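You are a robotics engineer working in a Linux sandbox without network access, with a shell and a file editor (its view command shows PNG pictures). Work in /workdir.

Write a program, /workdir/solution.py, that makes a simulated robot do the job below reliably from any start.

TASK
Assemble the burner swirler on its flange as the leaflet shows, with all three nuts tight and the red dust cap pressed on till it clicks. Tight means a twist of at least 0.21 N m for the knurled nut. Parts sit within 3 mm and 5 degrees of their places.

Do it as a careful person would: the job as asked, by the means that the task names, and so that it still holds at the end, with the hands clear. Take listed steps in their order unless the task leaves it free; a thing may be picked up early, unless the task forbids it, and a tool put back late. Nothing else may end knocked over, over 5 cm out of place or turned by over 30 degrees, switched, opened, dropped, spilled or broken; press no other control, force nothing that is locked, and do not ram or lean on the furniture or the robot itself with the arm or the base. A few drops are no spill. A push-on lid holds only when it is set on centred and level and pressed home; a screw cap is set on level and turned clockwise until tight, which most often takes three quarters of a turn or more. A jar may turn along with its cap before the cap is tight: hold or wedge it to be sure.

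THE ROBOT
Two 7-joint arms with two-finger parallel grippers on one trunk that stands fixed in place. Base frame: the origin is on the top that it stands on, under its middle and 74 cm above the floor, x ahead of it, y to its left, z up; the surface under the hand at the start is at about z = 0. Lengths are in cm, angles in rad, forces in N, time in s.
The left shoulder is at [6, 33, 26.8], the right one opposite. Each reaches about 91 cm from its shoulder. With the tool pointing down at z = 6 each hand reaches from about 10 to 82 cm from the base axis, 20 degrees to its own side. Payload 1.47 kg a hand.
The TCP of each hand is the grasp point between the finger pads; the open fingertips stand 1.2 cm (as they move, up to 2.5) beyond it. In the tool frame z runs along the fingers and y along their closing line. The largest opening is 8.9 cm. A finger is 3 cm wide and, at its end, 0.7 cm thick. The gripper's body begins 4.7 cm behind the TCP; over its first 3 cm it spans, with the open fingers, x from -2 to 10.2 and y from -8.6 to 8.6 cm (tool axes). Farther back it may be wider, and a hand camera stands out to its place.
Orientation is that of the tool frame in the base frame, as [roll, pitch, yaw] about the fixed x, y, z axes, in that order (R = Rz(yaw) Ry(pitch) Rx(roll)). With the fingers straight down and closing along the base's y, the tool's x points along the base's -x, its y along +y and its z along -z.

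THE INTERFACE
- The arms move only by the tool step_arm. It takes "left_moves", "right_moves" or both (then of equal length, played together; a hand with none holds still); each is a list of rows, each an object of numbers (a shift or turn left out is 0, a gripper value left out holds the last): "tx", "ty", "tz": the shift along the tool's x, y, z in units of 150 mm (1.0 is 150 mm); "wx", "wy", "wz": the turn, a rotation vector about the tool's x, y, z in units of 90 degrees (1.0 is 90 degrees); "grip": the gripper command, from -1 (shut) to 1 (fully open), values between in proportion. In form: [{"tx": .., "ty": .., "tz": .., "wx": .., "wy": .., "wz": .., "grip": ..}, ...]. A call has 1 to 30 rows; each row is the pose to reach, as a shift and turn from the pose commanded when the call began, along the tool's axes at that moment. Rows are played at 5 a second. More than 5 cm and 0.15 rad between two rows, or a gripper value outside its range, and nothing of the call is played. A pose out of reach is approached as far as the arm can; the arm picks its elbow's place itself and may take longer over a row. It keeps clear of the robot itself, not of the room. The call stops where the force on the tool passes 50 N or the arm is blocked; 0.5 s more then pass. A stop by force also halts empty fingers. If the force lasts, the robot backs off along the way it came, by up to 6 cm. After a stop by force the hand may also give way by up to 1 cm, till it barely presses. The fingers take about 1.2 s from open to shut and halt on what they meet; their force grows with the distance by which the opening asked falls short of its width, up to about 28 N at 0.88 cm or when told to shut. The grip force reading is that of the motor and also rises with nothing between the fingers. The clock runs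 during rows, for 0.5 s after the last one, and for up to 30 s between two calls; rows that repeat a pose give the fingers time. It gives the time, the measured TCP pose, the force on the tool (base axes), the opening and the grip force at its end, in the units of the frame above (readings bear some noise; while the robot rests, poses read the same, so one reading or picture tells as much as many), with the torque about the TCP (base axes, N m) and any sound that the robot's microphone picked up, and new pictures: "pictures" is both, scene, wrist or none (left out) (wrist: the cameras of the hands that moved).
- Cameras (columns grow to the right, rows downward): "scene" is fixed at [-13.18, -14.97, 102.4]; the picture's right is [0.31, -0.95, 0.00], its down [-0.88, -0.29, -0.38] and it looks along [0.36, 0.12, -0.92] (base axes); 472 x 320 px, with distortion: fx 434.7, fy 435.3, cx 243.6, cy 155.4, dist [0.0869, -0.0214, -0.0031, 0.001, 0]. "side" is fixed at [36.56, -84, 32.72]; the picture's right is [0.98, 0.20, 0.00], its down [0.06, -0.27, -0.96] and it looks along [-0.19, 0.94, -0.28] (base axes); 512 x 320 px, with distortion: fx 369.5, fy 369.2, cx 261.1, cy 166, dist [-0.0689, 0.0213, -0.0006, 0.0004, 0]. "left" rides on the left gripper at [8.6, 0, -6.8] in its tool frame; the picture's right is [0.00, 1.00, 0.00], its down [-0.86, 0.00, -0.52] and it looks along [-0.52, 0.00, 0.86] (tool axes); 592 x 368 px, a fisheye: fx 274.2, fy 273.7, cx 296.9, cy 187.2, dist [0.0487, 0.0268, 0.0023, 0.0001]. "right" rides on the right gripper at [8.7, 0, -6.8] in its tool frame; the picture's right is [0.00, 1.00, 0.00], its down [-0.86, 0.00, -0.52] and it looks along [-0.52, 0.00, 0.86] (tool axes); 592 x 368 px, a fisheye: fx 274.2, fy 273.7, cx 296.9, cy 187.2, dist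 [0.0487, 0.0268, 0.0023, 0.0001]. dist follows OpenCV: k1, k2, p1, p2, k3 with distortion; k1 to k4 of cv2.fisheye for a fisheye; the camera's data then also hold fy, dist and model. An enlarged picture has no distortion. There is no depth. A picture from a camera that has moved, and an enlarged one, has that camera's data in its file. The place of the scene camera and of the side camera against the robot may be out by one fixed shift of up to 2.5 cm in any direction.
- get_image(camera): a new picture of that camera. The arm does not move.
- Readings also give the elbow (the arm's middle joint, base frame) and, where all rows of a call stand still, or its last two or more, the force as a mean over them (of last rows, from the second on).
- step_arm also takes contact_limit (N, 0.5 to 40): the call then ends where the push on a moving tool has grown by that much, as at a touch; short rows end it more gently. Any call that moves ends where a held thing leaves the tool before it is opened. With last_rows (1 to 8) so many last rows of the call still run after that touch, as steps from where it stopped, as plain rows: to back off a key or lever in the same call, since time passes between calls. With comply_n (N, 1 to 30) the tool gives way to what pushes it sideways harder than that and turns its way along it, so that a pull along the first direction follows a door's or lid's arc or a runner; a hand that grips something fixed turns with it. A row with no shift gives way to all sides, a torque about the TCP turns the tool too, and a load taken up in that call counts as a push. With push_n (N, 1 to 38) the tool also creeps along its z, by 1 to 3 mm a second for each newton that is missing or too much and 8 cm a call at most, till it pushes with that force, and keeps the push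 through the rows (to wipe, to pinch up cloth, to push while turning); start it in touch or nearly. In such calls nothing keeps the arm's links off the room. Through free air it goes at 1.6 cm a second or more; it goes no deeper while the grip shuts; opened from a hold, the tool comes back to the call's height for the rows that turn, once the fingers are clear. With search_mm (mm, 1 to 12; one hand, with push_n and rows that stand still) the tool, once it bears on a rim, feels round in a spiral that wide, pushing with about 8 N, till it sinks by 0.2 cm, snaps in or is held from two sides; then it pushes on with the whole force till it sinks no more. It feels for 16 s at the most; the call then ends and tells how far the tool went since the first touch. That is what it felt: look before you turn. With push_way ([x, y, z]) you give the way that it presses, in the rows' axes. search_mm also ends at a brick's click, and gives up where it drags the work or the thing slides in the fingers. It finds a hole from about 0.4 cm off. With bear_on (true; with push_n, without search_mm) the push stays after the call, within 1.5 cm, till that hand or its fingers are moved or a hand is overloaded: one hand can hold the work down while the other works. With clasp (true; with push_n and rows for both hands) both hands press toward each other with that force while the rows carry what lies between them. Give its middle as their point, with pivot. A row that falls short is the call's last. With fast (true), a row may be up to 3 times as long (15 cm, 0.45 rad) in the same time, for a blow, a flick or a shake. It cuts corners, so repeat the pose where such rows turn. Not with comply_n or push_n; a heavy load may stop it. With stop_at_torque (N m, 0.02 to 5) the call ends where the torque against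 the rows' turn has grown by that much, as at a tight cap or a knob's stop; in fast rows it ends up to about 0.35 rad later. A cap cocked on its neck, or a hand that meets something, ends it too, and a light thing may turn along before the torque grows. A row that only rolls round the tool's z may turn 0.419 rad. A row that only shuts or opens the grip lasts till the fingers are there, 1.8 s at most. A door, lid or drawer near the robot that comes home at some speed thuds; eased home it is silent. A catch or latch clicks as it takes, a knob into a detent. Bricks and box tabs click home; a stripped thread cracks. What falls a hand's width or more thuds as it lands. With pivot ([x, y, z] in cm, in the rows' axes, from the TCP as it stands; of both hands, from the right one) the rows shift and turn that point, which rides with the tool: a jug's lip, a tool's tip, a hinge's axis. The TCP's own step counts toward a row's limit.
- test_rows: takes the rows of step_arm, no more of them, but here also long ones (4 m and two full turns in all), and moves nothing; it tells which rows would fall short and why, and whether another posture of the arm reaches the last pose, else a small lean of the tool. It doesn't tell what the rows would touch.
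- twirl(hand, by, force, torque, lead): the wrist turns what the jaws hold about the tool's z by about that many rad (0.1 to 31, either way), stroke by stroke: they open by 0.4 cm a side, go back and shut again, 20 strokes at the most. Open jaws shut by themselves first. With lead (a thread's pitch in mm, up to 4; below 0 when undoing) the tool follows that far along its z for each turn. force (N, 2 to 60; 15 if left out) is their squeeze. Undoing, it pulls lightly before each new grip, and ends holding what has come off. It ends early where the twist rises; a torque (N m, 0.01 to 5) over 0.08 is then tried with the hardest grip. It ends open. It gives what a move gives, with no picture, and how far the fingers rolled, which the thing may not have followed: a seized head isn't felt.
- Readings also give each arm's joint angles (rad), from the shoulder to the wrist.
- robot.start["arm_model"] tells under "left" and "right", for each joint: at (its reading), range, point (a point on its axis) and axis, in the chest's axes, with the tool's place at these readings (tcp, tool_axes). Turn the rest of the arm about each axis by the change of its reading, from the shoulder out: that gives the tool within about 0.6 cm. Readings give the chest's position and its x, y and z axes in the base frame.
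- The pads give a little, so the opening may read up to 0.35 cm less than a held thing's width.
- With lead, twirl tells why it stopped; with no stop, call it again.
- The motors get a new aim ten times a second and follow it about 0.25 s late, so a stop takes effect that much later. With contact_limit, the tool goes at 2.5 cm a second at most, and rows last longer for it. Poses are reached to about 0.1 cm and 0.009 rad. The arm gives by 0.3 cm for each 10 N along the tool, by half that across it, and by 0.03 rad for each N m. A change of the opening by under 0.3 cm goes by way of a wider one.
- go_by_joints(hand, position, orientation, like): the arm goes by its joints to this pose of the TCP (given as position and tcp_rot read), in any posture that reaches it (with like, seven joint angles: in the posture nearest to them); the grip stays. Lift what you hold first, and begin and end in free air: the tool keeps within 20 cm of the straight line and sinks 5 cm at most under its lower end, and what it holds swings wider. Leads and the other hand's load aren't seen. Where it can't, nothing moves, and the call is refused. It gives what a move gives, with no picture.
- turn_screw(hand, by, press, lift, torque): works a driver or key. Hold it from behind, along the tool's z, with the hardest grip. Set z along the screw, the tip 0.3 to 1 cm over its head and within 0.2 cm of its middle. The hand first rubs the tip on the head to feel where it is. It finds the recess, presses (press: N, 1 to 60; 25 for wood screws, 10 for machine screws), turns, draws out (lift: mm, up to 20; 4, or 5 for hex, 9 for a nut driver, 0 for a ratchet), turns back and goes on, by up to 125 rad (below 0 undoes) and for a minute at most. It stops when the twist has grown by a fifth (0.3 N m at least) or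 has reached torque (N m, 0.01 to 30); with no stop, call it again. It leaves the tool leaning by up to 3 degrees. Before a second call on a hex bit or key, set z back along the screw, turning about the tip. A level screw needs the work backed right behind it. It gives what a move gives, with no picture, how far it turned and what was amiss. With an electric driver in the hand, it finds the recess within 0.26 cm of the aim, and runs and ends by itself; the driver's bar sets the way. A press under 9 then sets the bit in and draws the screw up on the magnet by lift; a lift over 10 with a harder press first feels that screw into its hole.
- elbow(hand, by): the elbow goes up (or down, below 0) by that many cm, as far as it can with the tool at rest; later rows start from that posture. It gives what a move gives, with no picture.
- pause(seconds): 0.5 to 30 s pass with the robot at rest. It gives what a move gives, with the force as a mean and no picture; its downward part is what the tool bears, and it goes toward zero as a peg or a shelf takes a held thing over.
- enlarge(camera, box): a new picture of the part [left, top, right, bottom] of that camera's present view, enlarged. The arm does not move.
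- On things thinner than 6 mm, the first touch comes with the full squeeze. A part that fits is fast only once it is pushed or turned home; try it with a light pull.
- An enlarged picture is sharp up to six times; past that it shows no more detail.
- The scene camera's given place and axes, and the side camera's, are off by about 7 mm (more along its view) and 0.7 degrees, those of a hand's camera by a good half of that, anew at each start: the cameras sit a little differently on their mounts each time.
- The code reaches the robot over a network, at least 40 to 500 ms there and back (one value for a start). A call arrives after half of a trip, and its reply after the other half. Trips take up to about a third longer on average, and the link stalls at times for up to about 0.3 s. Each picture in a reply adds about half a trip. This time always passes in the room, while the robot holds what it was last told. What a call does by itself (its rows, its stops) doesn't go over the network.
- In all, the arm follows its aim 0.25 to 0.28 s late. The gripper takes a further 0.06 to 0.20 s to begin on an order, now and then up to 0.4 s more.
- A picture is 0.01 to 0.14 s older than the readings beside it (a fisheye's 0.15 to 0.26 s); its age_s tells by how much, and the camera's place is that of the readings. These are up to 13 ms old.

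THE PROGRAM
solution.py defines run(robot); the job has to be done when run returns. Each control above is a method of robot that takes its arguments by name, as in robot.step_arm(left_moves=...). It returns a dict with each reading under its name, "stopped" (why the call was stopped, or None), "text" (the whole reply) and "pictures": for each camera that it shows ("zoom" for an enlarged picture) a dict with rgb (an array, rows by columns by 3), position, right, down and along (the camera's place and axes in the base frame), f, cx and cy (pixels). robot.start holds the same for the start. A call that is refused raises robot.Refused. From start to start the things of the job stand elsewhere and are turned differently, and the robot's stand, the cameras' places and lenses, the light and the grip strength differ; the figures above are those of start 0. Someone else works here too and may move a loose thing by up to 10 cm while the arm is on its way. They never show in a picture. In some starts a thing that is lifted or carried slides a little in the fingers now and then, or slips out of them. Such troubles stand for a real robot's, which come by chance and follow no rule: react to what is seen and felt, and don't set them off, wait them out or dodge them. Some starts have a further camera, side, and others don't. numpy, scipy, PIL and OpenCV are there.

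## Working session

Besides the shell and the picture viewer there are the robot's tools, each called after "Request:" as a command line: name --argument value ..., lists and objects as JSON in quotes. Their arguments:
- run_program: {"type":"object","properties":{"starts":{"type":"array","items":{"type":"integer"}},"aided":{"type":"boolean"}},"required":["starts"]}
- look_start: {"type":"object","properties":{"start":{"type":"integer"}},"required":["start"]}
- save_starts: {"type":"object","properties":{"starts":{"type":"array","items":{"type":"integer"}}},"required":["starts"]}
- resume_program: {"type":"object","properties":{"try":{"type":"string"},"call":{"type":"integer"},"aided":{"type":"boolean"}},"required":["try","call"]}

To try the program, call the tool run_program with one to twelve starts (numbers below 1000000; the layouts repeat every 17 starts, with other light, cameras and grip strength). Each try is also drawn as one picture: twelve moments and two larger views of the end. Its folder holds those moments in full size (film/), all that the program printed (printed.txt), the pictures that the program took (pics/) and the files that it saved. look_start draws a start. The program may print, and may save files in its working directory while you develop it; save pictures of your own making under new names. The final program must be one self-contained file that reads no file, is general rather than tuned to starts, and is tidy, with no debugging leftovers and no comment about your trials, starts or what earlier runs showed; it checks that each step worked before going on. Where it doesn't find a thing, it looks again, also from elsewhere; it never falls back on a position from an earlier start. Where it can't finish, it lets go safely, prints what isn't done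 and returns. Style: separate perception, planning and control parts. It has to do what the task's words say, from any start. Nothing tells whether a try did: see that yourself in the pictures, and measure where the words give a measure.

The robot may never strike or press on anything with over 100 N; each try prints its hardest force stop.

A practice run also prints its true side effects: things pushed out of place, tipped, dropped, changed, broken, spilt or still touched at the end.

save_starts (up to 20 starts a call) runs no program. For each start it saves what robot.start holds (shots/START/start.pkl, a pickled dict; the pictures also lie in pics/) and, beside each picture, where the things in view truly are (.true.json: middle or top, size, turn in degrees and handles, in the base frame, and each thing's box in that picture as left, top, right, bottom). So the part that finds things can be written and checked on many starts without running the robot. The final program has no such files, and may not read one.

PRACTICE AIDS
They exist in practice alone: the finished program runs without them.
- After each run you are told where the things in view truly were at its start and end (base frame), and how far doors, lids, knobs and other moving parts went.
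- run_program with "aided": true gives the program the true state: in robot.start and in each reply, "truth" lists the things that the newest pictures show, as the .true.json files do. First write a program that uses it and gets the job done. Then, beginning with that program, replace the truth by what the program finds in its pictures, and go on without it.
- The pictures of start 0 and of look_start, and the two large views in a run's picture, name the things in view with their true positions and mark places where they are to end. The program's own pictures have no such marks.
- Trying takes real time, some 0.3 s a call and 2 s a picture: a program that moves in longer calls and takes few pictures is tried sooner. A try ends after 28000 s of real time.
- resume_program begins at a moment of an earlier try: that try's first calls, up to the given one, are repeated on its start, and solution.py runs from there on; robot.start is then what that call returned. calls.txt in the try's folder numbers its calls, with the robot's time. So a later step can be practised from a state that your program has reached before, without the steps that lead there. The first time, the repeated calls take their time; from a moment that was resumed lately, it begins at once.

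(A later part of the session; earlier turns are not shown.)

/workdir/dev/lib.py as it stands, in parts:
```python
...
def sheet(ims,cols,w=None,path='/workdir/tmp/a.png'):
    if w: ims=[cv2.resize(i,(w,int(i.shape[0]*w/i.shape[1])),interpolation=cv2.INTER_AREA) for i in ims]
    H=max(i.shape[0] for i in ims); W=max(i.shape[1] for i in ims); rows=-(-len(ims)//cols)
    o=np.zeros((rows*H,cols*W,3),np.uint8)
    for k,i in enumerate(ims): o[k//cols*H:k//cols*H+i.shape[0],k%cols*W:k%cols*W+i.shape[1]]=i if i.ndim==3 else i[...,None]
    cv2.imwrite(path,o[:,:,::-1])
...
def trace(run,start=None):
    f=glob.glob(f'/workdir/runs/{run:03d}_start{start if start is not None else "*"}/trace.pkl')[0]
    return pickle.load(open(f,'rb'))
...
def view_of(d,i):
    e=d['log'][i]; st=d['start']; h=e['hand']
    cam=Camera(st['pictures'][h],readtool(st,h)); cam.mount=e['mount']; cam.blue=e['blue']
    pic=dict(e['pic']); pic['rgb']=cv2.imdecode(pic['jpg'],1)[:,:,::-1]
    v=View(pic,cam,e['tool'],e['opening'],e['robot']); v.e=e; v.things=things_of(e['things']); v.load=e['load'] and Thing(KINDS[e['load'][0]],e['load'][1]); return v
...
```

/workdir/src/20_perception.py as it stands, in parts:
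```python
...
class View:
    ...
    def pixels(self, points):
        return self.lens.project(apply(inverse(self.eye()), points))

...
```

```bash
cd /workdir; for s in 4 8 9 12 14 15; do echo "== $s"; cat runs/025_start$s/probe.txt | head -60 | tr '\n' ';' ; echo; done; cat layouts.txt | cut -c1-330
```

```text
== 4
[('y', [-19.0]), (-0.14, [-19.0]), (-0.05, [-19.0]), (-0.12, [-19.0]), (-0.21, [-19.0]), (-0.21, [-18.0]), (-0.2, [-18.0]), (-0.12, [-18.0]), (-0.09, [-17.0]), (-0.03, [-17.0]), (-0.21, [-17.0]), (-0.24, [-16.0]), (-0.19, [-13.0]), (-0.04, [-9.0]), (-0.1, [-5.0])]
== 8
[('y', [-176.0]), (-0.15, [-176.0]), (-0.12, [-176.0]), (-0.22, [-176.0]), (-0.35, [-176.0]), (-0.14, [-175.0]), (-0.23, [-175.0]), (-0.21, [-175.0]), (-0.11, [-175.0]), (-0.22, [-174.0]), (-0.24, [-174.0]), (-0.35, [-173.0]), (-0.31, [-170.0]), (-0.22, [-166.0]), (-0.1, [-162.0])]
== 9
[('y', [-7.0]), (-0.22, [-7.0]), (-0.17, [-7.0]), (-0.14, [-6.0]), (-0.08, [-6.0]), (-0.13, [-6.0]), (-0.17, [-6.0]), (-0.27, [-6.0]), (-0.24, [-6.0]), (-0.16, [-5.0]), (-0.13, [-5.0]), (-0.14, [-5.0]), (-0.19, [-5.0]), (-0.26, [-5.0]), (-0.25, [-4.0])]
== 12
[('y', [-12.0]), (-0.27, [-11.0]), (-0.36, [-11.0]), (-0.28, [-8.0]), (-0.28, [-5.0]), (-0.17, [-2.0]), (-0.15, [2.0]), (-0.08, [5.0]), (-0.04, [9.0]), (-0.07, [12.0]), (-0.06, [16.0]), (-0.05, [19.0]), (-0.03, [23.0]), (-0.05, [27.0]), (-0.02, [30.0])]
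== 14
[('y', [-33.0]), (-0.11, [-33.0]), (-0.13, [-33.0]), (-0.11, [-33.0]), (-0.25, [-33.0]), (-0.3, [-32.0]), (-0.25, [-32.0]), (-0.22, [-32.0]), (-0.16, [-32.0]), (-0.11, [-31.0]), (-0.12, [-31.0]), (-0.12, [-31.0]), (-0.24, [-31.0]), (-0.29, [-31.0]), (-0.16, [-30.0])]
== 15
[('y', [169.0]), (-0.09, [169.0]), (-0.17, [169.0]), (-0.3, [170.0]), (-0.19, [170.0]), (-0.22, [170.0]), (-0.15, [171.0]), (-0.13, [171.0]), (-0.08, [171.0]), (-0.06, [171.0]), (-0.17, [171.0]), (-0.25, [171.0]), (-0.21, [175.0]), (-0.17, [178.0]), (-0.08, [-178.0])]
4.12.0 2.3.5
== 0 [36.52, 14.15, 33.0] [3.142, 0.0, -3.142] [42.46, -18.43, 26.13] [3.141, 0.0, 3.141] [0.0, -0.01, 26.8] [6.0, 33.0, 0.0] [6.0, -33.0, 0.0] {'scene': ((320, 472, 3), 434.7, 'radial', [np.float64(-13.18), np.float64(-14.97), np.float64(102.4)])} [('left', 274.2, (368, 592, 3), 'fisheye'), ('right', 274.2, (368, 592, 3), 'fish
    burner flange [18.9, 6.2, 3.5] [18.8, 18.8, 7.0] 82.0 0 []
    copper seal ring [1.7, 23.7, 0.5] [5.6, 5.6, 0.9] -18.0 0 []
    fuel nozzle [15.9, 49.0, 1.6] [2.0, 2.0, 3.2] -150.0 0 []
    hub cone [30.0, 27.7, 1.6] [3.4, 3.4, 3.2] -17.0 0 []
    knurled nut [1.6, -18.8, 0.8] [2.8, 2.8, 1.6] 71.0 0 []
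    knurled nut [15.0, -31.4, 0.8] [2.8, 2.8, 1.6] 96.0 0 []
    outlet cover [23.0, -16.9, 2.0] [16.5, 16.4, 4.0] -88.0 0 []
    swirl vane [17.1, 23.1, 3.2] [3.2, 0.5, 4.0] 0.0 0 []
    swirl vane [17.1, 26.7, 3.2] [3.2, 0.5, 4.0] 0.0 0 []
    swirl vane [17.1, 30.3, 3.2] [3.2, 0.5, 4.0] 0.0 0 []
    swirl vane [17.1, 33.9, 3.2] [3.2, 0.5, 4.0] 0.0 0 []
    swirl vane [22.5, 21.3, 3.2] [3.2, 0.5, 4.0] 0.0 0 []
    swirl vane [22.5, 24.9, 3.2] [3.2, 0.5, 4.0] 0.0 0 []
    swirl vane [22.5, 28.5, 3.2] [3.2, 0.5, 4.0] 0.0 0 []
    swirl vane [22.5, 32.1, 3.2] [3.2, 0.5, 4.0] 0.0 0 []
    swirl vane [22.5, 35.7, 3.2] [3.2, 0.5, 4.0] 0.0 0 []
== 1 [43.6, 40.31, 26.51] [3.142, 0.0, 3.141] [38.89, -4.53, 30.03] [3.141, 0.0, -3.141] [-0.02, -0.01, 26.8] [6.0, 33.0, 0.0] [6.0, -33.0, 0.0] {'scene': ((320, 472, 3), 419.2, 'radial', [np.float64(68.0), np.float64(32.4), np.float64(142.08)])} [('left', 274.2, (368, 592, 3), 'fisheye'), ('right', 274.2, (368, 592, 3), 'fishey
    burner flange [36.1, 14.5, 3.5] [18.8, 18.8, 7.0] -133.0 0 []
    copper seal ring [67.9, 55.8, 0.5] [5.6, 5.6, 0.9] 32.0 0 []
    fuel nozzle [43.2, 25.9, 1.6] [2.0, 2.0, 3.2] -67.0 0 []
    hub cone [49.0, 48.4, 1.6] [3.4, 3.4, 3.2] 81.0 0 []
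    knurled nut [5.7, -9.9, 0.8] [2.8, 2.8, 1.6] 157.0 0 []
    knurled nut [17.0, 22.4, 0.8] [2.8, 2.8, 1.6] -113.0 0 []
    outlet cover [22.4, -1.3, 2.0] [16.5, 16.4, 4.0] 138.0 0 []
    swirl vane [49.7, 31.1, 3.2] [3.2, 0.5, 4.0] -36.0 0 []
    swirl vane [51.8, 34.0, 3.2] [3.2, 0.5, 4.0] -36.0 0 []
    swirl vane [53.0, 26.5, 3.2] [3.2, 0.5, 4.0] -36.0 0 []
    swirl vane [54.0, 36.9, 3.2] [3.2, 0.5, 4.0] -36.0 0 []
    swirl vane [55.1, 29.4, 3.2] [3.2, 0.5, 4.0] -36.0 0 []
    swirl vane [56.1, 39.8, 3.2] [3.2, 0.5, 4.0] -36.0 0 []
    swirl vane [57.3, 32.3, 3.2] [3.2, 0.5, 4.0] -36.0 0 []
    swirl vane [59.4, 35.2, 3.2] [3.2, 0.5, 4.0] -36.0 0 []
    swirl vane [61.5, 38.1, 3.2] [3.2, 0.5, 4.0] -36.0 0 []
== 2 [6.86, 73.05, 30.25] [3.141, 0.0, 3.141] [45.6, 7.97, 24.76] [-3.142, 0.0, 3.14] [0.0, -0.01, 26.79] [6.0, 33.0, 0.0] [6.0, -33.0, 0.0] {'scene': ((320, 472, 3), 187.9, 'radial', [np.float64(-9.0), np.float64(2.88), np.float64(75.66)])} [('left', 274.2, (368, 592, 3), 'fisheye'), ('right', 274.2, (368, 592, 3), 'fisheye')]
    burner flange [31.0, 19.7, 3.5] [18.8, 18.8, 7.0] 177.0 0 []
    copper seal ring [31.0, 62.3, 0.5] [5.6, 5.6, 0.9] -150.0 0 []
    fuel nozzle [20.6, 77.4, 1.6] [2.0, 2.0, 3.2] 156.0 0 []
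    hub cone [4.7, 45.3, 1.6] [3.4, 3.4, 3.2] 145.0 0 []
    knurled nut [9.8, 24.9, 0.8] [2.8, 2.8, 1.6] -155.0 0 []
    knurled nut [41.3, 4.3, 0.8] [2.8, 2.8, 1.6] 57.0 0 []
    outlet cover [22.5, -1.5, 2.0] [16.5, 16.4, 4.0] -12.0 0 []
    swirl vane [21.1, 45.7, 3.2] [3.2, 0.5, 4.0] 17.0 0 []
    swirl vane [22.2, 42.2, 3.2] [3.2, 0.5, 4.0] 17.0 0 []
    swirl vane [23.2, 38.8, 3.2] [3.2, 0.5, 4.0] 17.0 0 []
    swirl vane [24.3, 35.4, 3.2] [3.2, 0.5, 4.0] 17.0 0 []
    swirl vane [25.8, 49.0, 3.2] [3.2, 0.5, 4.0] 17.0 0 []
    swirl vane [26.8, 45.5, 3.2] [3.2, 0.5, 4.0] 17.0 0 []
    swirl vane [27.9, 42.1, 3.2] [3.2, 0.5, 4.0] 17.0 0 []
    swirl vane [28.9, 38.6, 3.2] [3.2, 0.5, 4.0] 17.0 0 []
    swirl vane [30.0, 35.2, 3.2] [3.2, 0.5, 4.0] 17.0 0 []
== 3 [34.43, 30.91, 34.67] [-3.141, 0.0, -3.142] [46.1, -3.91, 35.23] [-3.141, 0.0, -3.141] [-0.0, 0.01, 26.8] [6.0, 33.0, 0.0] [6.0, -33.0, 0.0] {'scene': ((320, 472, 3), 193.6, 'radial', [np.float64(-8.14), np.float64(2.05), np.float64(76.12)])} [('left', 274.2, (368, 592, 3), 'fisheye'), ('right', 274.2, (368, 592, 3), 'fishe
    burner flange [30.4, 15.8, 3.5] [18.8, 18.8, 7.0] -82.0 0 []
    copper seal ring [14.1, 47.5, 0.5] [5.6, 5.6, 0.9] 52.0 0 []
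    fuel nozzle [16.7, 28.9, 1.6] [2.0, 2.0, 3.2] -170.0 0 []
    hub cone [37.3, 59.5, 1.6] [3.4, 3.4, 3.2] -9.0 0 []
    knurled nut [31.4, 1.5, 0.8] [2.8, 2.8, 1.6] -165.0 0 []
    knurled nut [50.0, -31.8, 0.8] [2.8, 2.8, 1.6] -119.0 0 []
    outlet cover [43.5, -9.9, 2.0] [16.5, 16.4, 4.0] 178.0 0 []
    swirl vane [26.4, 41.8, 3.2] [3.2, 0.5, 4.0] 32.0 0 []
    swirl vane [28.3, 38.8, 3.2] [3.2, 0.5, 4.0] 32.0 0 []
    swirl vane [30.1, 46.2, 3.2] [3.2, 0.5, 4.0] 32.0 0 []
    swirl vane [30.3, 35.7, 3.2] [3.2, 0.5, 4.0] 32.0 0 []
    swirl vane [32.0, 43.2, 3.2] [3.2, 0.5, 4.0] 32.0 0 []
    swirl vane [32.2, 32.7, 3.2] [3.2, 0.5, 4.0] 32.0 0 []
    swirl vane [33.9, 40.1, 3.2] [3.2, 0.5, 4.0] 32.0 0 []
    swirl vane [35.8, 37.1, 3.2] [3.2, 0.5, 4.0] 32.0 0 []
    swirl vane [37.7, 34.0, 3.2] [3.2, 0.5, 4.0] 32.0 0 []
== 4 [6.87, 73.03, 34.21] [-3.141, 0.0, 3.141] [46.26, 0.4, 30.77] [-3.141, 0.0, 3.141] [-0.02, -0.01, 26.8] [6.0, 33.0, 0.0] [6.0, -33.0, 0.0] {'scene': ((320, 472, 3), 247.8, 'radial', [np.float64(-9.27), np.float64(2.63), np.float64(75.42)])} [('left', 274.2, (368, 592, 3), 'fisheye'), ('right', 274.2, (368, 592, 3), 'fisheye
    burner flange [27.1, 17.9, 3.5] [18.8, 18.8, 7.0] -115.0 0 []
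    copper seal ring [11.0, 58.4, 0.5] [5.6, 5.6, 0.9] 14.0 0 []
    fuel nozzle [19.1, 62.3, 1.6] [2.0, 2.0, 3.2] 14.0 0 []
    hub cone [34.4, 34.0, 1.6] [3.4, 3.4, 3.2] 179.0 0 []
    knurled nut [20.9, -2.3, 0.8] [2.8, 2.8, 1.6] -166.0 0 []
    knurled nut [41.0, -19.3, 0.8] [2.8, 2.8, 1.6] -33.0 0 []
    outlet cover [12.8, -15.1, 2.0] [16.5, 16.4, 4.0] 178.0 0 []
    swirl vane [20.2, 46.9, 3.2] [3.2, 0.5, 4.0] 6.0 0 []
    swirl vane [20.5, 43.3, 3.2] [3.2, 0.5, 4.0] 6.0 0 []
    swirl vane [20.8, 39.7, 3.2] [3.2, 0.5, 4.0] 6.0 0 []
    swirl vane [21.2, 36.1, 3.2] [3.2, 0.5, 4.0] 6.0 0 []
    swirl vane [25.4, 49.2, 3.2] [3.2, 0.5, 4.0] 6.0 0 []
    swirl vane [25.7, 45.6, 3.2] [3.2, 0.5, 4.0] 6.0 0 []
    swirl vane [26.0, 42.0, 3.2] [3.2, 0.5, 4.0] 6.0 0 []
    swirl vane [26.4, 38.4, 3.2] [3.2, 0.5, 4.0] 6.0 0 []
    swirl vane [26.7, 34.8, 3.2] [3.2, 0.5, 4.0] 6.0 0 []
== 5 [10.13, 62.09, 29.66] [-3.141, 0.0, -3.141] [46.27, 1.11, 30.68] [3.141, 0.0, -3.142] [0.01, -0.01, 26.79] [6.0, 33.0, 0.0] [6.0, -33.0, 0.0] {'scene': ((320, 472, 3), 307.8, 'radial', [np.float64(5.6), np.float64(36.8), np.float64(108.88)])} [('left', 274.2, (368, 592, 3), 'fisheye'), ('right', 274.2, (368, 592, 3), 'fishe
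    burner flange [31.2, 15.1, 3.5] [18.8, 18.8, 7.0] 88.0 0 []
    copper seal ring [44.3, 55.7, 0.5] [5.6, 5.6, 0.9] -173.0 0 []
    fuel nozzle [44.1, 37.7, 1.6] [2.0, 2.0, 3.2] -162.0 0 []
    hub cone [23.3, 60.0, 1.6] [3.4, 3.4, 3.2] 63.0 0 []
    knurled nut [21.7, -3.1, 0.8] [2.8, 2.8, 1.6] 127.0 0 []
    knurled nut [30.1, -34.8, 0.8] [2.8, 2.8, 1.6] 23.0 0 []
    outlet cover [45.9, -10.0, 2.0] [16.5, 16.4, 4.0] 59.0 0 []
    swirl vane [17.7, 45.1, 3.2] [3.2, 0.5, 4.0] 25.0 0 []
    swirl vane [19.2, 41.9, 3.2] [3.2, 0.5, 4.0] 25.0 0 []
    swirl vane [20.7, 38.6, 3.2] [3.2, 0.5, 4.0] 25.0 0 []
    swirl vane [21.8, 49.0, 3.2] [3.2, 0.5, 4.0] 25.0 0 []
    swirl vane [22.2, 35.3, 3.2] [3.2, 0.5, 4.0] 25.0 0 []
    swirl vane [23.3, 45.8, 3.2] [3.2, 0.5, 4.0] 25.0 0 []
    swirl vane [24.8, 42.5, 3.2] [3.2, 0.5, 4.0] 25.0 0 []
    swirl vane [26.3, 39.2, 3.2] [3.2, 0.5, 4.0] 25.0 0 []
    swirl vane [27.9, 36.0, 3.2] [3.2, 0.5, 4.0] 25.0 0 []
== 6 [38.64, 53.52, 35.54] [3.141, 0.0, 3.142] [46.18, 3.18, 34.15] [-3.141, 0.0, 3.141] [0.01, -0.0, 26.8] [6.0, 33.0, 0.0] [6.0, -33.0, 0.0] {'scene': ((320, 472, 3), 412.6, 'radial', [np.float64(22.06), np.float64(6.04), np.float64(145.25)])} [('left', 274.2, (368, 592, 3), 'fisheye'), ('right', 274.2, (368, 592, 3), 'fisheye
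    burner flange [36.8, 17.0, 3.5] [18.8, 18.8, 7.0] -136.0 0 []
    copper seal ring [57.4, 31.1, 0.5] [5.6, 5.6, 0.9] 57.0 0 []
    fuel nozzle [54.0, 53.7, 1.6] [2.0, 2.0, 3.2] -18.0 0 []
    hub cone [71.2, 30.3, 1.6] [3.4, 3.4, 3.2] -66.0 0 []
    knurled nut [-7.3, -4.0, 0.8] [2.8, 2.8, 1.6] -77.0 0 []
    knurled nut [17.0, -26.2, 0.8] [2.8, 2.8, 1.6] 110.0 0 []
    outlet cover [23.0, -3.3, 2.0] [16.5, 16.4, 4.0] 132.0 0 []
    swirl vane [41.8, 37.0, 3.2] [3.2, 0.5, 4.0] -53.0 0 []
    swirl vane [43.7, 31.6, 3.2] [3.2, 0.5, 4.0] -53.0 0 []
    swirl vane [44.7, 39.2, 3.2] [3.2, 0.5, 4.0] -53.0 0 []
    swirl vane [46.5, 33.8, 3.2] [3.2, 0.5, 4.0] -53.0 0 []
    swirl vane [47.5, 41.4, 3.2] [3.2, 0.5, 4.0] -53.0 0 []
    swirl vane [49.4, 36.0, 3.2] [3.2, 0.5, 4.0] -53.0 0 []
    swirl vane [50.4, 43.6, 3.2] [3.2, 0.5, 4.0] -53.0 0 []
    swirl vane [52.3, 38.2, 3.2] [3.2, 0.5, 4.0] -53.0 0 []
    swirl vane [55.1, 40.4, 3.2] [3.2, 0.5, 4.0] -53.0 0 []
== 7 [6.61, 62.37, 33.43] [-3.141, 0.0, 3.141] [46.27, 0.32, 35.0] [3.142, 0.0, 3.141] [0.0, 0.01, 26.8] [6.0, 33.0, 0.0] [6.0, -33.0, 0.0] {'scene': ((320, 472, 3), 179.6, 'radial', [np.float64(-9.37), np.float64(2.15), np.float64(75.24)])} [('left', 274.2, (368, 592, 3), 'fisheye'), ('right', 274.2, (368, 592, 3), 'fisheye')]
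    burner flange [24.9, 17.0, 3.5] [18.8, 18.8, 7.0] -94.0 0 []
    copper seal ring [19.4, 53.2, 0.5] [5.6, 5.6, 0.9] 22.0 0 []
    fuel nozzle [29.3, 63.6, 1.6] [2.0, 2.0, 3.2] 154.0 0 []
    hub cone [27.0, 55.0, 1.6] [3.4, 3.4, 3.2] 29.0 0 []
    knurled nut [9.4, -19.7, 0.8] [2.8, 2.8, 1.6] -82.0 0 []
    knurled nut [14.9, -26.9, 0.8] [2.8, 2.8, 1.6] 1.0 0 []
    outlet cover [22.4, -9.5, 2.0] [16.5, 16.4, 4.0] 171.0 0 []
    swirl vane [17.1, 33.1, 3.2] [3.2, 0.5, 4.0] 0.0 0 []
    swirl vane [17.1, 36.7, 3.2] [3.2, 0.5, 4.0] 0.0 0 []
    swirl vane [17.1, 40.3, 3.2] [3.2, 0.5, 4.0] 0.0 0 []
    swirl vane [17.1, 43.9, 3.2] [3.2, 0.5, 4.0] 0.0 0 []
    swirl vane [22.5, 31.3, 3.2] [3.2, 0.5, 4.0] 0.0 0 []
    swirl vane [22.5, 34.9, 3.2] [3.2, 0.5, 4.0] 0.0 0 []
    swirl vane [22.5, 38.5, 3.2] [3.2, 0.5, 4.0] 0.0 0 []
    swirl vane [22.5, 42.1, 3.2] [3.2, 0.5, 4.0] 0.0 0 []
    swirl vane [22.5, 45.7, 3.2] [3.2, 0.5, 4.0] 0.0 0 []
== 8 [35.97, 29.13, 33.42] [3.142, 0.0, -3.141] [52.06, 0.03, 30.17] [3.142, 0.0, 3.141] [0.01, 0.01, 26.8] [6.0, 33.0, 0.0] [6.0, -33.0, 0.0] {'scene': ((320, 472, 3), 434.7, 'radial', [np.float64(56.98), np.float64(21.11), np.float64(109.34)])} [('left', 274.2, (368, 592, 3), 'fisheye'), ('right', 274.2, (368, 592, 3), 'fishey
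    burner flange [38.4, 13.5, 3.5] [18.8, 18.8, 7.0] -45.0 0 []
    copper seal ring [38.6, 49.9, 0.5] [5.6, 5.6, 0.9] 149.0 0 []
    fuel nozzle [33.0, 26.9, 1.6] [2.0, 2.0, 3.2] -11.0 0 []
    hub cone [53.7, 60.8, 1.6] [3.4, 3.4, 3.2] -127.0 0 []
    knurled nut [-1.2, 14.7, 0.8] [2.8, 2.8, 1.6] -53.0 0 []
    knurled nut [14.0, 24.7, 0.8] [2.8, 2.8, 1.6] 139.0 0 []
    outlet cover [23.1, -3.1, 2.0] [16.5, 16.4, 4.0] -158.0 0 []
    swirl vane [44.1, 28.7, 3.2] [3.2, 0.5, 4.0] -75.0 0 []
    swirl vane [44.5, 34.4, 3.2] [3.2, 0.5, 4.0] -75.0 0 []
    swirl vane [47.6, 29.7, 3.2] [3.2, 0.5, 4.0] -75.0 0 []
    swirl vane [47.9, 35.3, 3.2] [3.2, 0.5, 4.0] -75.0 0 []
    swirl vane [51.1, 30.6, 3.2] [3.2, 0.5, 4.0] -75.0 0 []
    swirl vane [51.4, 36.3, 3.2] [3.2, 0.5, 4.0] -75.0 0 []
    swirl vane [54.5, 31.5, 3.2] [3.2, 0.5, 4.0] -75.0 0 []
    swirl vane [54.9, 37.2, 3.2] [3.2, 0.5, 4.0] -75.0 0 []
    swirl vane [58.0, 32.4, 3.2] [3.2, 0.5, 4.0] -75.0 0 []
== 9 [36.14, 52.91, 35.5] [3.142, 0.0, 3.142] [46.17, 2.89, 27.53] [3.141, 0.0, 3.141] [0.01, -0.01, 26.79] [6.0, 33.0, 0.0] [6.0, -33.0, 0.0] {'scene': ((320, 472, 3), 431.4, 'radial', [np.float64(48.97), np.float64(18.71), np.float64(111.75)])} [('left', 274.2, (368, 592, 3), 'fisheye'), ('right', 274.2, (368, 592, 3), 'fishey
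    burner flange [30.4, 20.7, 3.5] [18.8, 18.8, 7.0] -88.0 0 []
    copper seal ring [22.4, 70.1, 0.5] [5.6, 5.6, 0.9] -86.0 0 []
    fuel nozzle [35.6, 59.0, 1.6] [2.0, 2.0, 3.2] -65.0 0 []
    hub cone [13.6, 65.7, 1.6] [3.4, 3.4, 3.2] -25.0 0 []
    knurled nut [21.8, -30.2, 0.8] [2.8, 2.8, 1.6] 21.0 0 []
    knurled nut [41.7, 2.3, 0.8] [2.8, 2.8, 1.6] 54.0 0 []
    outlet cover [20.5, -1.7, 2.0] [16.5, 16.4, 4.0] -160.0 0 []
    swirl vane [31.4, 38.2, 3.2] [3.2, 0.5, 4.0] -6.0 0 []
    swirl vane [31.8, 41.8, 3.2] [3.2, 0.5, 4.0] -6.0 0 []
    swirl vane [32.2, 45.3, 3.2] [3.2, 0.5, 4.0] -6.0 0 []
    swirl vane [32.6, 48.9, 3.2] [3.2, 0.5, 4.0] -6.0 0 []
    swirl vane [36.5, 35.8, 3.2] [3.2, 0.5, 4.0] -6.0 0 []
    swirl vane [36.9, 39.4, 3.2] [3.2, 0.5, 4.0] -6.0 0 []
    swirl vane [37.3, 43.0, 3.2] [3.2, 0.5, 4.0] -6.0 0 []
    swirl vane [37.7, 46.5, 3.2] [3.2, 0.5, 4.0] -6.0 0 []
    swirl vane [38.1, 50.1, 3.2] [3.2, 0.5, 4.0] -6.0 0 []
== 10 [42.47, 47.98, 30.42] [-3.141, 0.0, -3.142] [38.7, 6.02, 31.28] [3.142, 0.0, 3.142] [0.01, 0.0, 26.79] [6.0, 33.0, 0.0] [6.0, -33.0, 0.0] {'scene': ((320, 472, 3), 374.9, 'radial', [np.float64(-3.21), np.float64(19.18), np.float64(100.84)])} [('left', 274.2, (368, 592, 3), 'fisheye'), ('right', 274.2, (368, 592, 3), 'fishe
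    burner flange [37.1, 15.8, 3.5] [18.8, 18.8, 7.0] 49.0 0 []
    copper seal ring [61.9, 48.6, 0.5] [5.6, 5.6, 0.9] -126.0 0 []
    fuel nozzle [68.4, 36.9, 1.6] [2.0, 2.0, 3.2] 112.0 0 []
    hub cone [37.0, 41.7, 1.6] [3.4, 3.4, 3.2] 51.0 0 []
    knurled nut [7.6, -15.4, 0.8] [2.8, 2.8, 1.6] -36.0 0 []
    knurled nut [15.3, -14.0, 0.8] [2.8, 2.8, 1.6] 84.0 0 []
    outlet cover [20.7, 2.0, 2.0] [16.5, 16.4, 4.0] -134.0 0 []
    swirl vane [49.9, 27.9, 3.2] [3.2, 0.5, 4.0] -60.0 0 []
    swirl vane [51.0, 22.3, 3.2] [3.2, 0.5, 4.0] -60.0 0 []
    swirl vane [53.0, 29.7, 3.2] [3.2, 0.5, 4.0] -60.0 0 []
    swirl vane [54.1, 24.1, 3.2] [3.2, 0.5, 4.0] -60.0 0 []
    swirl vane [56.1, 31.5, 3.2] [3.2, 0.5, 4.0] -60.0 0 []
    swirl vane [57.3, 25.9, 3.2] [3.2, 0.5, 4.0] -60.0 0 []
    swirl vane [59.2, 33.3, 3.2] [3.2, 0.5, 4.0] -60.0 0 []
    swirl vane [60.4, 27.7, 3.2] [3.2, 0.5, 4.0] -60.0 0 []
    swirl vane [63.5, 29.5, 3.2] [3.2, 0.5, 4.0] -60.0 0 []
== 11 [35.51, 53.35, 34.72] [-3.141, 0.0, -3.141] [38.84, 4.99, 34.49] [-3.141, 0.0, 3.142] [-0.0, 0.01, 26.81] [6.0, 33.0, 0.0] [6.0, -33.0, 0.0] {'scene': ((320, 472, 3), 434.7, 'radial', [np.float64(1.69), np.float64(23.11), np.float64(112.84)])} [('left', 274.2, (368, 592, 3), 'fisheye'), ('right', 274.2, (368, 592, 3), 'fis
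    burner flange [34.2, 16.8, 3.5] [18.8, 18.8, 7.0] -135.0 0 []
    copper seal ring [67.1, 61.6, 0.5] [5.6, 5.6, 0.9] -145.0 0 []
    fuel nozzle [28.3, 33.5, 1.6] [2.0, 2.0, 3.2] 157.0 0 []
    hub cone [45.0, 48.1, 1.6] [3.4, 3.4, 3.2] -128.0 0 []
    knurled nut [-3.7, -15.9, 0.8] [2.8, 2.8, 1.6] 166.0 0 []
    knurled nut [10.7, -12.2, 0.8] [2.8, 2.8, 1.6] 102.0 0 []
    outlet cover [21.1, -1.6, 2.0] [16.5, 16.4, 4.0] -149.0 0 []
    swirl vane [46.2, 37.7, 3.2] [3.2, 0.5, 4.0] -64.0 0 []
    swirl vane [46.9, 32.1, 3.2] [3.2, 0.5, 4.0] -64.0 0 []
    swirl vane [49.4, 39.3, 3.2] [3.2, 0.5, 4.0] -64.0 0 []
    swirl vane [50.1, 33.6, 3.2] [3.2, 0.5, 4.0] -64.0 0 []
    swirl vane [52.6, 40.8, 3.2] [3.2, 0.5, 4.0] -64.0 0 []
    swirl vane [53.4, 35.2, 3.2] [3.2, 0.5, 4.0] -64.0 0 []
    swirl vane [55.9, 42.4, 3.2] [3.2, 0.5, 4.0] -64.0 0 []
    swirl vane [56.6, 36.8, 3.2] [3.2, 0.5, 4.0] -64.0 0 []
    swirl vane [59.8, 38.3, 3.2] [3.2, 0.5, 4.0] -64.0 0 []
== 12 [36.1, 28.98, 31.68] [3.142, 0.0, 3.142] [46.02, -4.95, 25.6] [-3.142, 0.0, 3.141] [-0.0, -0.0, 26.78] [6.0, 33.0, 0.0] [6.0, -33.0, 0.0] {'scene': ((320, 472, 3), 427.6, 'radial', [np.float64(-5.1), np.float64(-14.45), np.float64(108.77)])} [('left', 274.2, (368, 592, 3), 'fisheye'), ('right', 274.2, (368, 592, 3), 'fishe
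    burner flange [24.3, 10.1, 3.5] [18.8, 18.8, 7.0] 20.0 0 []
    copper seal ring [34.6, 55.0, 0.5] [5.6, 5.6, 0.9] 33.0 0 []
    fuel nozzle [34.0, 26.1, 1.6] [2.0, 2.0, 3.2] 117.0 0 []
    hub cone [26.3, 61.7, 1.6] [3.4, 3.4, 3.2] -175.0 0 []
    knurled nut [20.5, -34.3, 0.8] [2.8, 2.8, 1.6] -147.0 0 []
    knurled nut [28.3, -11.5, 0.8] [2.8, 2.8, 1.6] 28.0 0 []
    outlet cover [38.9, -31.5, 2.0] [16.5, 16.4, 4.0] -148.0 0 []
    swirl vane [16.9, 41.7, 3.2] [3.2, 0.5, 4.0] 12.0 0 []
    swirl vane [17.7, 38.1, 3.2] [3.2, 0.5, 4.0] 12.0 0 []
    swirl vane [18.4, 34.6, 3.2] [3.2, 0.5, 4.0] 12.0 0 []
    swirl vane [19.2, 31.1, 3.2] [3.2, 0.5, 4.0] 12.0 0 []
    swirl vane [21.8, 44.6, 3.2] [3.2, 0.5, 4.0] 12.0 0 []
    swirl vane [22.6, 41.0, 3.2] [3.2, 0.5, 4.0] 12.0 0 []
    swirl vane [23.3, 37.5, 3.2] [3.2, 0.5, 4.0] 12.0 0 []
    swirl vane [24.1, 34.0, 3.2] [3.2, 0.5, 4.0] 12.0 0 []
    swirl vane [24.9, 30.5, 3.2] [3.2, 0.5, 4.0] 12.0 0 []
== 13 [40.43, 49.71, 26.13] [3.141, 0.0, -3.141] [46.25, 1.22, 27.8] [-3.141, 0.0, 3.142] [0.0, -0.01, 26.8] [6.0, 33.0, 0.0] [6.0, -33.0, 0.0] {'scene': ((320, 472, 3), 372.8, 'radial', [np.float64(53.12), np.float64(5.82), np.float64(109.09)])} [('left', 274.2, (368, 592, 3), 'fisheye'), ('right', 274.2, (368, 592, 3), 'fishey
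    burner flange [35.2, 16.1, 3.5] [18.8, 18.8, 7.0] -133.0 0 []
    copper seal ring [74.1, 27.5, 0.5] [5.6, 5.6, 0.9] -81.0 0 []
    fuel nozzle [50.5, 53.7, 1.6] [2.0, 2.0, 3.2] 90.0 0 []
    hub cone [63.2, 23.8, 1.6] [3.4, 3.4, 3.2] -4.0 0 []
    knurled nut [9.8, -12.1, 0.8] [2.8, 2.8, 1.6] 21.0 0 []
    knurled nut [13.3, -15.9, 0.8] [2.8, 2.8, 1.6] 116.0 0 []
    outlet cover [21.8, -1.2, 2.0] [16.5, 16.4, 4.0] 44.0 0 []
    swirl vane [37.4, 36.4, 3.2] [3.2, 0.5, 4.0] -50.0 0 []
    swirl vane [39.6, 31.1, 3.2] [3.2, 0.5, 4.0] -50.0 0 []
    swirl vane [40.2, 38.8, 3.2] [3.2, 0.5, 4.0] -50.0 0 []
    swirl vane [42.3, 33.5, 3.2] [3.2, 0.5, 4.0] -50.0 0 []
    swirl vane [42.9, 41.1, 3.2] [3.2, 0.5, 4.0] -50.0 0 []
    swirl vane [45.1, 35.8, 3.2] [3.2, 0.5, 4.0] -50.0 0 []
    swirl vane [45.7, 43.4, 3.2] [3.2, 0.5, 4.0] -50.0 0 []
    swirl vane [47.8, 38.1, 3.2] [3.2, 0.5, 4.0] -50.0 0 []
    swirl vane [50.6, 40.4, 3.2] [3.2, 0.5, 4.0] -50.0 0 []
== 14 [6.87, 73.05, 35.53] [-3.141, 0.0, -3.142] [38.69, 5.79, 34.18] [-3.141, 0.0, -3.141] [0.01, 0.0, 26.8] [6.0, 33.0, 0.0] [6.0, -33.0, 0.0] {'scene': ((320, 472, 3), 371.9, 'radial', [np.float64(44.87), np.float64(54.92), np.float64(105.59)])} [('left', 274.2, (368, 592, 3), 'fisheye'), ('right', 274.2, (368, 592, 3), 'fish
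    burner flange [25.9, 21.5, 3.5] [18.8, 18.8, 7.0] -85.0 0 []
    copper seal ring [6.5, 46.3, 0.5] [5.6, 5.6, 0.9] 63.0 0 []
    fuel nozzle [35.9, 36.9, 1.6] [2.0, 2.0, 3.2] 145.0 0 []
    hub cone [36.9, 56.6, 1.6] [3.4, 3.4, 3.2] 51.0 0 []
    knurled nut [39.2, -6.9, 0.8] [2.8, 2.8, 1.6] -52.0 0 []
    knurled nut [48.3, -12.1, 0.8] [2.8, 2.8, 1.6] 68.0 0 []
    outlet cover [16.5, -0.4, 2.0] [16.5, 16.4, 4.0] 163.0 0 []
    swirl vane [20.0, 48.1, 3.2] [3.2, 0.5, 4.0] 4.0 0 []
    swirl vane [20.2, 44.5, 3.2] [3.2, 0.5, 4.0] 4.0 0 []
    swirl vane [20.5, 40.9, 3.2] [3.2, 0.5, 4.0] 4.0 0 []
    swirl vane [20.7, 37.3, 3.2] [3.2, 0.5, 4.0] 4.0 0 []
    swirl vane [25.3, 50.2, 3.2] [3.2, 0.5, 4.0] 4.0 0 []
    swirl vane [25.5, 46.6, 3.2] [3.2, 0.5, 4.0] 4.0 0 []
    swirl vane [25.8, 43.0, 3.2] [3.2, 0.5, 4.0] 4.0 0 []
    swirl vane [26.0, 39.4, 3.2] [3.2, 0.5, 4.0] 4.0 0 []
    swirl vane [26.2, 35.8, 3.2] [3.2, 0.5, 4.0] 4.0 0 []
== 15 [22.06, 69.69, 31.68] [3.141, 0.0, -3.142] [46.23, -1.4, 31.29] [-3.141, 0.0, 3.141] [-0.01, -0.01, 26.8] [6.0, 33.0, 0.0] [6.0, -33.0, 0.0] {'scene': ((320, 472, 3), 434.7, 'radial', [np.float64(1.0), np.float64(16.85), np.float64(112.07)])} [('left', 274.2, (368, 592, 3), 'fisheye'), ('right', 274.2, (368, 592, 3), 'fish
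    burner flange [35.2, 16.3, 3.5] [18.8, 18.8, 7.0] -74.0 0 []
    copper seal ring [32.1, 59.2, 0.5] [5.6, 5.6, 0.9] -84.0 0 []
    fuel nozzle [40.4, 59.6, 1.6] [2.0, 2.0, 3.2] 179.0 0 []
    hub cone [23.2, 52.8, 1.6] [3.4, 3.4, 3.2] 40.0 0 []
    knurled nut [16.6, 11.8, 0.8] [2.8, 2.8, 1.6] -52.0 0 []
    knurled nut [47.1, -20.3, 0.8] [2.8, 2.8, 1.6] 122.0 0 []
    outlet cover [19.1, -7.4, 2.0] [16.5, 16.4, 4.0] 97.0 0 []
    swirl vane [31.7, 36.3, 3.2] [3.2, 0.5, 4.0] -16.0 0 []
    swirl vane [32.7, 39.8, 3.2] [3.2, 0.5, 4.0] -16.0 0 []
    swirl vane [33.6, 43.3, 3.2] [3.2, 0.5, 4.0] -16.0 0 []
    swirl vane [34.6, 46.7, 3.2] [3.2, 0.5, 4.0] -16.0 0 []
    swirl vane [36.4, 33.1, 3.2] [3.2, 0.5, 4.0] -16.0 0 []
    swirl vane [37.4, 36.6, 3.2] [3.2, 0.5, 4.0] -16.0 0 []
    swirl vane [38.3, 40.1, 3.2] [3.2, 0.5, 4.0] -16.0 0 []
    swirl vane [39.3, 43.5, 3.2] [3.2, 0.5, 4.0] -16.0 0 []
    swirl vane [40.3, 47.0, 3.2] [3.2, 0.5, 4.0] -16.0 0 []
== 16 [35.46, 37.53, 32.1] [3.141, 0.0, 3.141] [45.93, 5.81, 27.47] [-3.141, 0.0, -3.142] [-0.01, 0.01, 26.81] [6.0, 33.0, 0.0] [6.0, -33.0, 0.0] {'scene': ((320, 472, 3), 265.9, 'radial', [np.float64(16.33), np.float64(2.88), np.float64(113.24)])} [('left', 274.2, (368, 592, 3), 'fisheye'), ('right', 274.2, (368, 592, 3), 'fish
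    burner flange [25.3, 10.5, 3.5] [18.8, 18.8, 7.0] -129.0 0 []
    copper seal ring [51.4, 51.8, 0.5] [5.6, 5.6, 0.9] -130.0 0 []
    fuel nozzle [23.0, 29.6, 1.6] [2.0, 2.0, 3.2] -157.0 0 []
    hub cone [44.6, 13.4, 1.6] [3.4, 3.4, 3.2] -75.0 0 []
    knurled nut [-8.3, 3.1, 0.8] [2.8, 2.8, 1.6] -93.0 0 []
    knurled nut [-5.3, -14.9, 0.8] [2.8, 2.8, 1.6] 5.0 0 []
    outlet cover [14.4, -15.3, 2.0] [16.5, 16.4, 4.0] -23.0 0 []
    swirl vane [35.5, 25.5, 3.2] [3.2, 0.5, 4.0] -45.0 0 []
    swirl vane [38.0, 20.4, 3.2] [3.2, 0.5, 4.0] -45.0 0 []
    swirl vane [38.0, 28.0, 3.2] [3.2, 0.5, 4.0] -45.0 0 []
    swirl vane [40.6, 22.9, 3.2] [3.2, 0.5, 4.0] -45.0 0 []
    swirl vane [40.6, 30.5, 3.2] [3.2, 0.5, 4.0] -45.0 0 []
    swirl vane [43.1, 25.5, 3.2] [3.2, 0.5, 4.0] -45.0 0 []
    swirl vane [43.1, 33.1, 3.2] [3.2, 0.5, 4.0] -45.0 0 []
    swirl vane [45.7, 28.0, 3.2] [3.2, 0.5, 4.0] -45.0 0 []
    swirl vane [48.2, 30.5, 3.2] [3.2, 0.5, 4.0] -45.0 0 []
```

```bash
cd /workdir; for d in runs/023_* runs/024_* runs/025_*; do echo "## $d $(grep -c '== ' $d/trace.txt) $(tail -1 $d/trace.txt | cut -c1-60)"; grep -B0 -E "FAILED-RAISED|NOT HOME" $d/trace.txt | cut -c1-110 | head -8; done
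```

```text
## runs/023_start1 0  137.2 END calls 81 pictures 24 cpu 24 real 152
 137.2 FAILED-RAISED no free way for the arm ['route', 'follow_route', 'travel', 'visit']
## runs/023_start15 10  605.3 END calls 370 pictures 84 cpu 49 real 603
 605.3 FAILED-RAISED the left arm was stopped: stopped (left hand): the held thing left the tool; the commande
## runs/023_start4 11  688.0 END calls 426 pictures 93 cpu 58 real 680
 688.0 FAILED-RAISED the nozzle does not sit in its place ['check_seated', 'put', 'fit_one', 'assemble']
## runs/024_start0 9  644.9 END calls 417 pictures 74 cpu 58 real 673
## runs/024_start1 9  697.9 END calls 422 pictures 74 cpu 58 real 701
## runs/024_start10 10  642.8 END calls 441 pictures 81 cpu 58 real 645
 274.3 FAILED-RAISED the hub cone has left the fingers ['__init__', 'check_load', 'play', 'move']
## runs/024_start13 14 1173.2 END calls 740 pictures 103 cpu 75 real 1202
 356.2 FAILED-RAISED the cover is not where it was ['__init__', 'sight', 'come_down', 'take']
## runs/024_start2 9  820.3 END calls 481 pictures 111 cpu 80 real 830
 272.5 FAILED-RAISED the vane does not sit in its place ['check_seated', 'put', 'fit_one', 'assemble']
--
 300.4 FAILED-RAISED the hub cone has left the fingers ['__init__', 'check_load', 'play', 'move']
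--
 330.4 FAILED-RAISED the hub cone is not where it was ['__init__', 'sight', 'come_down', 'take']
 354.1 FAILED-RAISED no hand can bring the hub cone to its place ['plan_transfer', 'fit_one', 'assemble', 'run
--
 457.4   NOT HOME over 0.74 off [ 0.51 -0.11] F [ 0.3  0.  -1.9] w 4.35
## runs/024_start3 13 1200.3 END calls 743 pictures 97 cpu 68 real 1161
## runs/024_start5 11  961.8 END calls 542 pictures 83 cpu 60 real 899
## runs/024_start7 13  910.1 END calls 625 pictures 96 cpu 65 real 910
 402.0 FAILED-RAISED the nut is not where it was ['__init__', 'sight', 'come_down', 'take']
--
 820.1 FAILED-RAISED the nut has left the fingers ['__init__', 'check_load', 'play', 'move']
## runs/025_start0 18 1114.7 END calls 724 pictures 123 cpu 91 real 1818
 558.0 FAILED-RAISED the hub cone is not where it was ['__init__', 'sight', 'come_down', 'take']
--
1114.7 FAILED-RAISED the right arm refuses that posture ['follow_route', 'travel', 'come_down', 'take']
## runs/025_start11 14  776.5 END calls 451 pictures 108 cpu 76 real 1380
 584.1 FAILED-RAISED the vane has left the fingers ['__init__', 'check_load', 'follow_route', 'travel']
--
 620.2 FAILED-RAISED the vane is not where it was ['__init__', 'sight', 'come_down', 'take']
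--
 653.9 FAILED-RAISED the vane is not where it was ['__init__', 'sight', 'come_down', 'take']
--
 686.3 FAILED-RAISED the vane is not where it was ['__init__', 'sight', 'come_down', 'take']
--
## runs/025_start12 20 1779.2 END calls 911 pictures 139 cpu 95 real 2397
## runs/025_start14 20 1317.5 END calls 878 pictures 139 cpu 99 real 2056
## runs/025_start15 21 1454.4 END calls 898 pictures 146 cpu 94 real 2148
 946.5 FAILED-RAISED the nut has left the fingers ['__init__', 'check_load', 'follow_route', 'travel']
## runs/025_start16 19 1393.4 END calls 820 pictures 137 cpu 95 real 2056
 349.8 FAILED-RAISED the vane does not sit in its place ['__init__', 'check_seated', 'put', 'fit_one']
--
 695.9 FAILED-RAISED the hub cone has left the fingers ['__init__', 'check_load', 'play', 'move']
--
 882.8 FAILED-RAISED the nut has left the fingers ['__init__', 'check_load', 'play', 'move']
--
1393.4 FAILED-RAISED no hand can bring the nut to its place ['plan_transfer', 'fit_one', 'assemble', 'run']
## runs/025_start2 18 1257.6 END calls 733 pictures 123 cpu 93 real 1928
 792.2 FAILED-RAISED the nut is not where it was ['__init__', 'sight', 'come_down', 'take']
--
1257.6 FAILED-RAISED the left arm refuses that posture ['follow_route', 'travel', 'come_down', 'take']
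## runs/025_start4 21 1463.5 END calls 935 pictures 145 cpu 100 real 2199
1166.1 FAILED-RAISED the nut is not where it was ['__init__', 'sight', 'come_down', 'take']
## runs/025_start6 12  600.1 END calls 376 pictures 92 cpu 79 real 1163
 510.2 FAILED-RAISED the vane has left the fingers ['__init__', 'check_load', 'play', 'move']
--
 546.6 FAILED-RAISED the vane is not where it was ['__init__', 'sight', 'come_down', 'take']
--
 576.2 FAILED-RAISED the vane is not where it was ['__init__', 'sight', 'come_down', 'take']
--
 600.1 FAILED-RAISED no free way for the arm ['route', 'follow_route', 'travel', 'come_down']
## runs/025_start7 9  522.4 END calls 328 pictures 80 cpu 67 real 1027
 447.3 FAILED-RAISED the vane has left the fingers ['__init__', 'check_load', 'play', 'move']
--
 472.3 FAILED-RAISED the vane is not where it was ['__init__', 'sight', 'come_down', 'take']
--
 501.8 FAILED-RAISED the vane is not where it was ['__init__', 'sight', 'come_down', 'take']
--
 522.4 FAILED-RAISED no hand can bring the vane to its place ['plan_transfer', 'fit_one', 'assemble', 'run']
## runs/025_start8 20 1344.4 END calls 870 pictures 139 cpu 104 real 2061
## runs/025_start9 20 1281.7 END calls 874 pictures 139 cpu 94 real 2019
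```

```bash
cd /workdir; for s in 6 7 11; do echo "## $s"; grep -B7 -A3 -m1 "has left" runs/025_start$s/trace.txt | cut -c1-150; done; python3 - <<'E'
exec(open('dev/lib.py').read())
for s in (6,7,11):
    d=trace(25,s)
    print(s,[(i,e['by'][:2]) for i,e in enumerate(d['log']) if 'search' in e['by'] or 'from_near' in e['by']][:6])
E
```

```text
## 6
 492.2 == vane: left at [46.5  33.83] tilt 0 heading -52 cost 1.9 2.1 call 304
 497.0   see #75 sight/come_down q=0.68 d=[ 0.08 -0.07  0.  ] yaw -0.018 lean 0.000
 500.7   see #76 sight/come_down q=0.99 d=[-0.03  0.03  0.  ] yaw 0.000 lean 0.000
 502.9   centred [0.02 0.02] calls 2
 505.4   come_down by -3.06 limit 5 -> ok [46.39 33.83  5.68] F [-0.2 -0.2  0.7]
 506.8   shut 0.48 26.5
 507.9   see #77 take/fit_one q=0.97 d=[-0.03  0.03  0.  ] yaw -0.004 lean 0.002
 510.2 FAILED-RAISED the vane has left the fingers ['__init__', 'check_load', 'play', 'move']
 531.3 == vane: left at [ 16.28 -28.43] tilt -20 heading 45 cost 5.2 2.5 call 334
 546.6   see #82 sight/come_down q=0.40 d=[0.64 1.   0.  ] yaw 0.080 lean 0.000
 546.6 FAILED-RAISED the vane is not where it was ['__init__', 'sight', 'come_down', 'take']
## 7
 431.2 == vane: left at [17.14 40.24] tilt -20 heading 1 cost 2.8 1.6 call 262
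 436.6   see #63 sight/come_down q=0.66 d=[-0.02  0.01  0.  ] yaw -0.008 lean 0.000
 440.2   see #64 sight/come_down q=0.87 d=[-0.04 -0.07  0.  ] yaw 0.000 lean 0.000
 440.2   centred [0.06 0.07] calls 0
 442.8   come_down by -3.00 limit 5 -> ok [18.   40.32  5.47] F [0.4 0.2 0. ]
 444.0   shut 0.47 26.0
 445.1   see #65 take/fit_one q=0.61 d=[ 0.01 -0.03  0.  ] yaw 0.020 lean 0.000
 447.3 FAILED-RAISED the vane has left the fingers ['__init__', 'check_load', 'play', 'move']
 448.3 STOPPED step_arm stopped in row 3 (left hand): the held thing left the tool; the commanded pose is now the measured one
 465.3 == vane: left at [ 6.13 71.86] tilt -12 heading -90 cost 5.6 2.4 call 289
 472.3   see #70 sight/come_down q=0.14 d=[-0.92  0.47  0.  ] yaw 0.151 lean 0.000
## 11
 568.6   see #75 sight/come_down q=0.86 d=[-0.11  0.07  0.  ] yaw -0.001 lean 0.000
 572.6   see #76 sight/come_down q=0.86 d=[ 0.09 -0.05  0.  ] yaw 0.000 lean 0.000
 572.6   centred [-0.06  0.01] calls 0
 575.6   come_down by -2.95 limit 5 -> ok [46.84 32.14  5.72] F [ 0.6 -0.2 -0.7]
 577.1   shut 0.51 25.8
 578.2   see #77 take/fit_one q=0.66 d=[0.13 0.05 0.  ] yaw 0.084 lean 0.000
 584.1 STOPPED go_by_joints stopped (left hand): the held thing left the tool; the commanded pose is now the measured one
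 584.1 FAILED-RAISED the vane has left the fingers ['__init__', 'check_load', 'follow_route', 'travel']
 604.9 == vane: right at [40.89 27.33] tilt 0 heading 45 cost 1.1 1.0 call 353
 615.4   see #82 sight/come_down q=0.56 d=[ 0.64 -0.19  0.  ] yaw -0.919 lean 0.000
 620.2   see #83 sight/come_down q=0.30 d=[-0.3  -0.45  0.  ] yaw 0.011 lean 0.000
6 [(78, ['circle_round', 'from_near']), (79, ['circle_round', 'from_near']), (80, ['circle_round', 'from_near']), (81, ['circle_round', 'from_near']), (83, ['circle_round', 'from_near']), (84, ['circle_round', 'from_near'])]
7 [(66, ['circle_round', 'from_near']), (67, ['circle_round', 'from_near']), (68, ['circle_round', 'from_near']), (69, ['circle_round', 'from_near']), (71, ['circle_round', 'from_near']), (72, ['circle_round', 'from_near'])]
11 [(78, ['circle_round', 'from_near']), (79, ['circle_round', 'from_near']), (80, ['circle_round', 'from_near']), (81, ['circle_round', 'from_near']), (84, ['circle_round', 'from_near']), (85, ['circle_round', 'from_near'])]
```

```bash
cd /workdir; python3 - <<'E'
exec(open('dev/lib.py').read())
ims=[]
for s,idx,c in ((7,(66,67,68,69),(17,40,2)),(11,(78,79,80,81),(40.9,27.3,0))):
    d=trace(25,s)
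    for i in idx:
        v=view_of(d,i); p=v.pixels(np.array([c],float))[0].astype(int)
        im=np.pad(v.rgb.astype(np.uint8),((100,100),(100,100),(0,0)))[p[1]+20:p[1]+180,p[0]+20:p[0]+180]
        ims.append(cv2.resize(im,(400,400),interpolation=cv2.INTER_CUBIC))
d=trace(25,11)
for i in (75,76,77,82): ims.append(cv2.resize(view_of(d,i).rgb.astype(np.uint8),(400,400),interpolation=cv2.INTER_AREA)); print(view_of(d,i).rgb.shape)
sheet(ims,4)
E
```

```text
(592, 592, 3)
(592, 592, 3)
(592, 592, 3)
(592, 592, 3)
```

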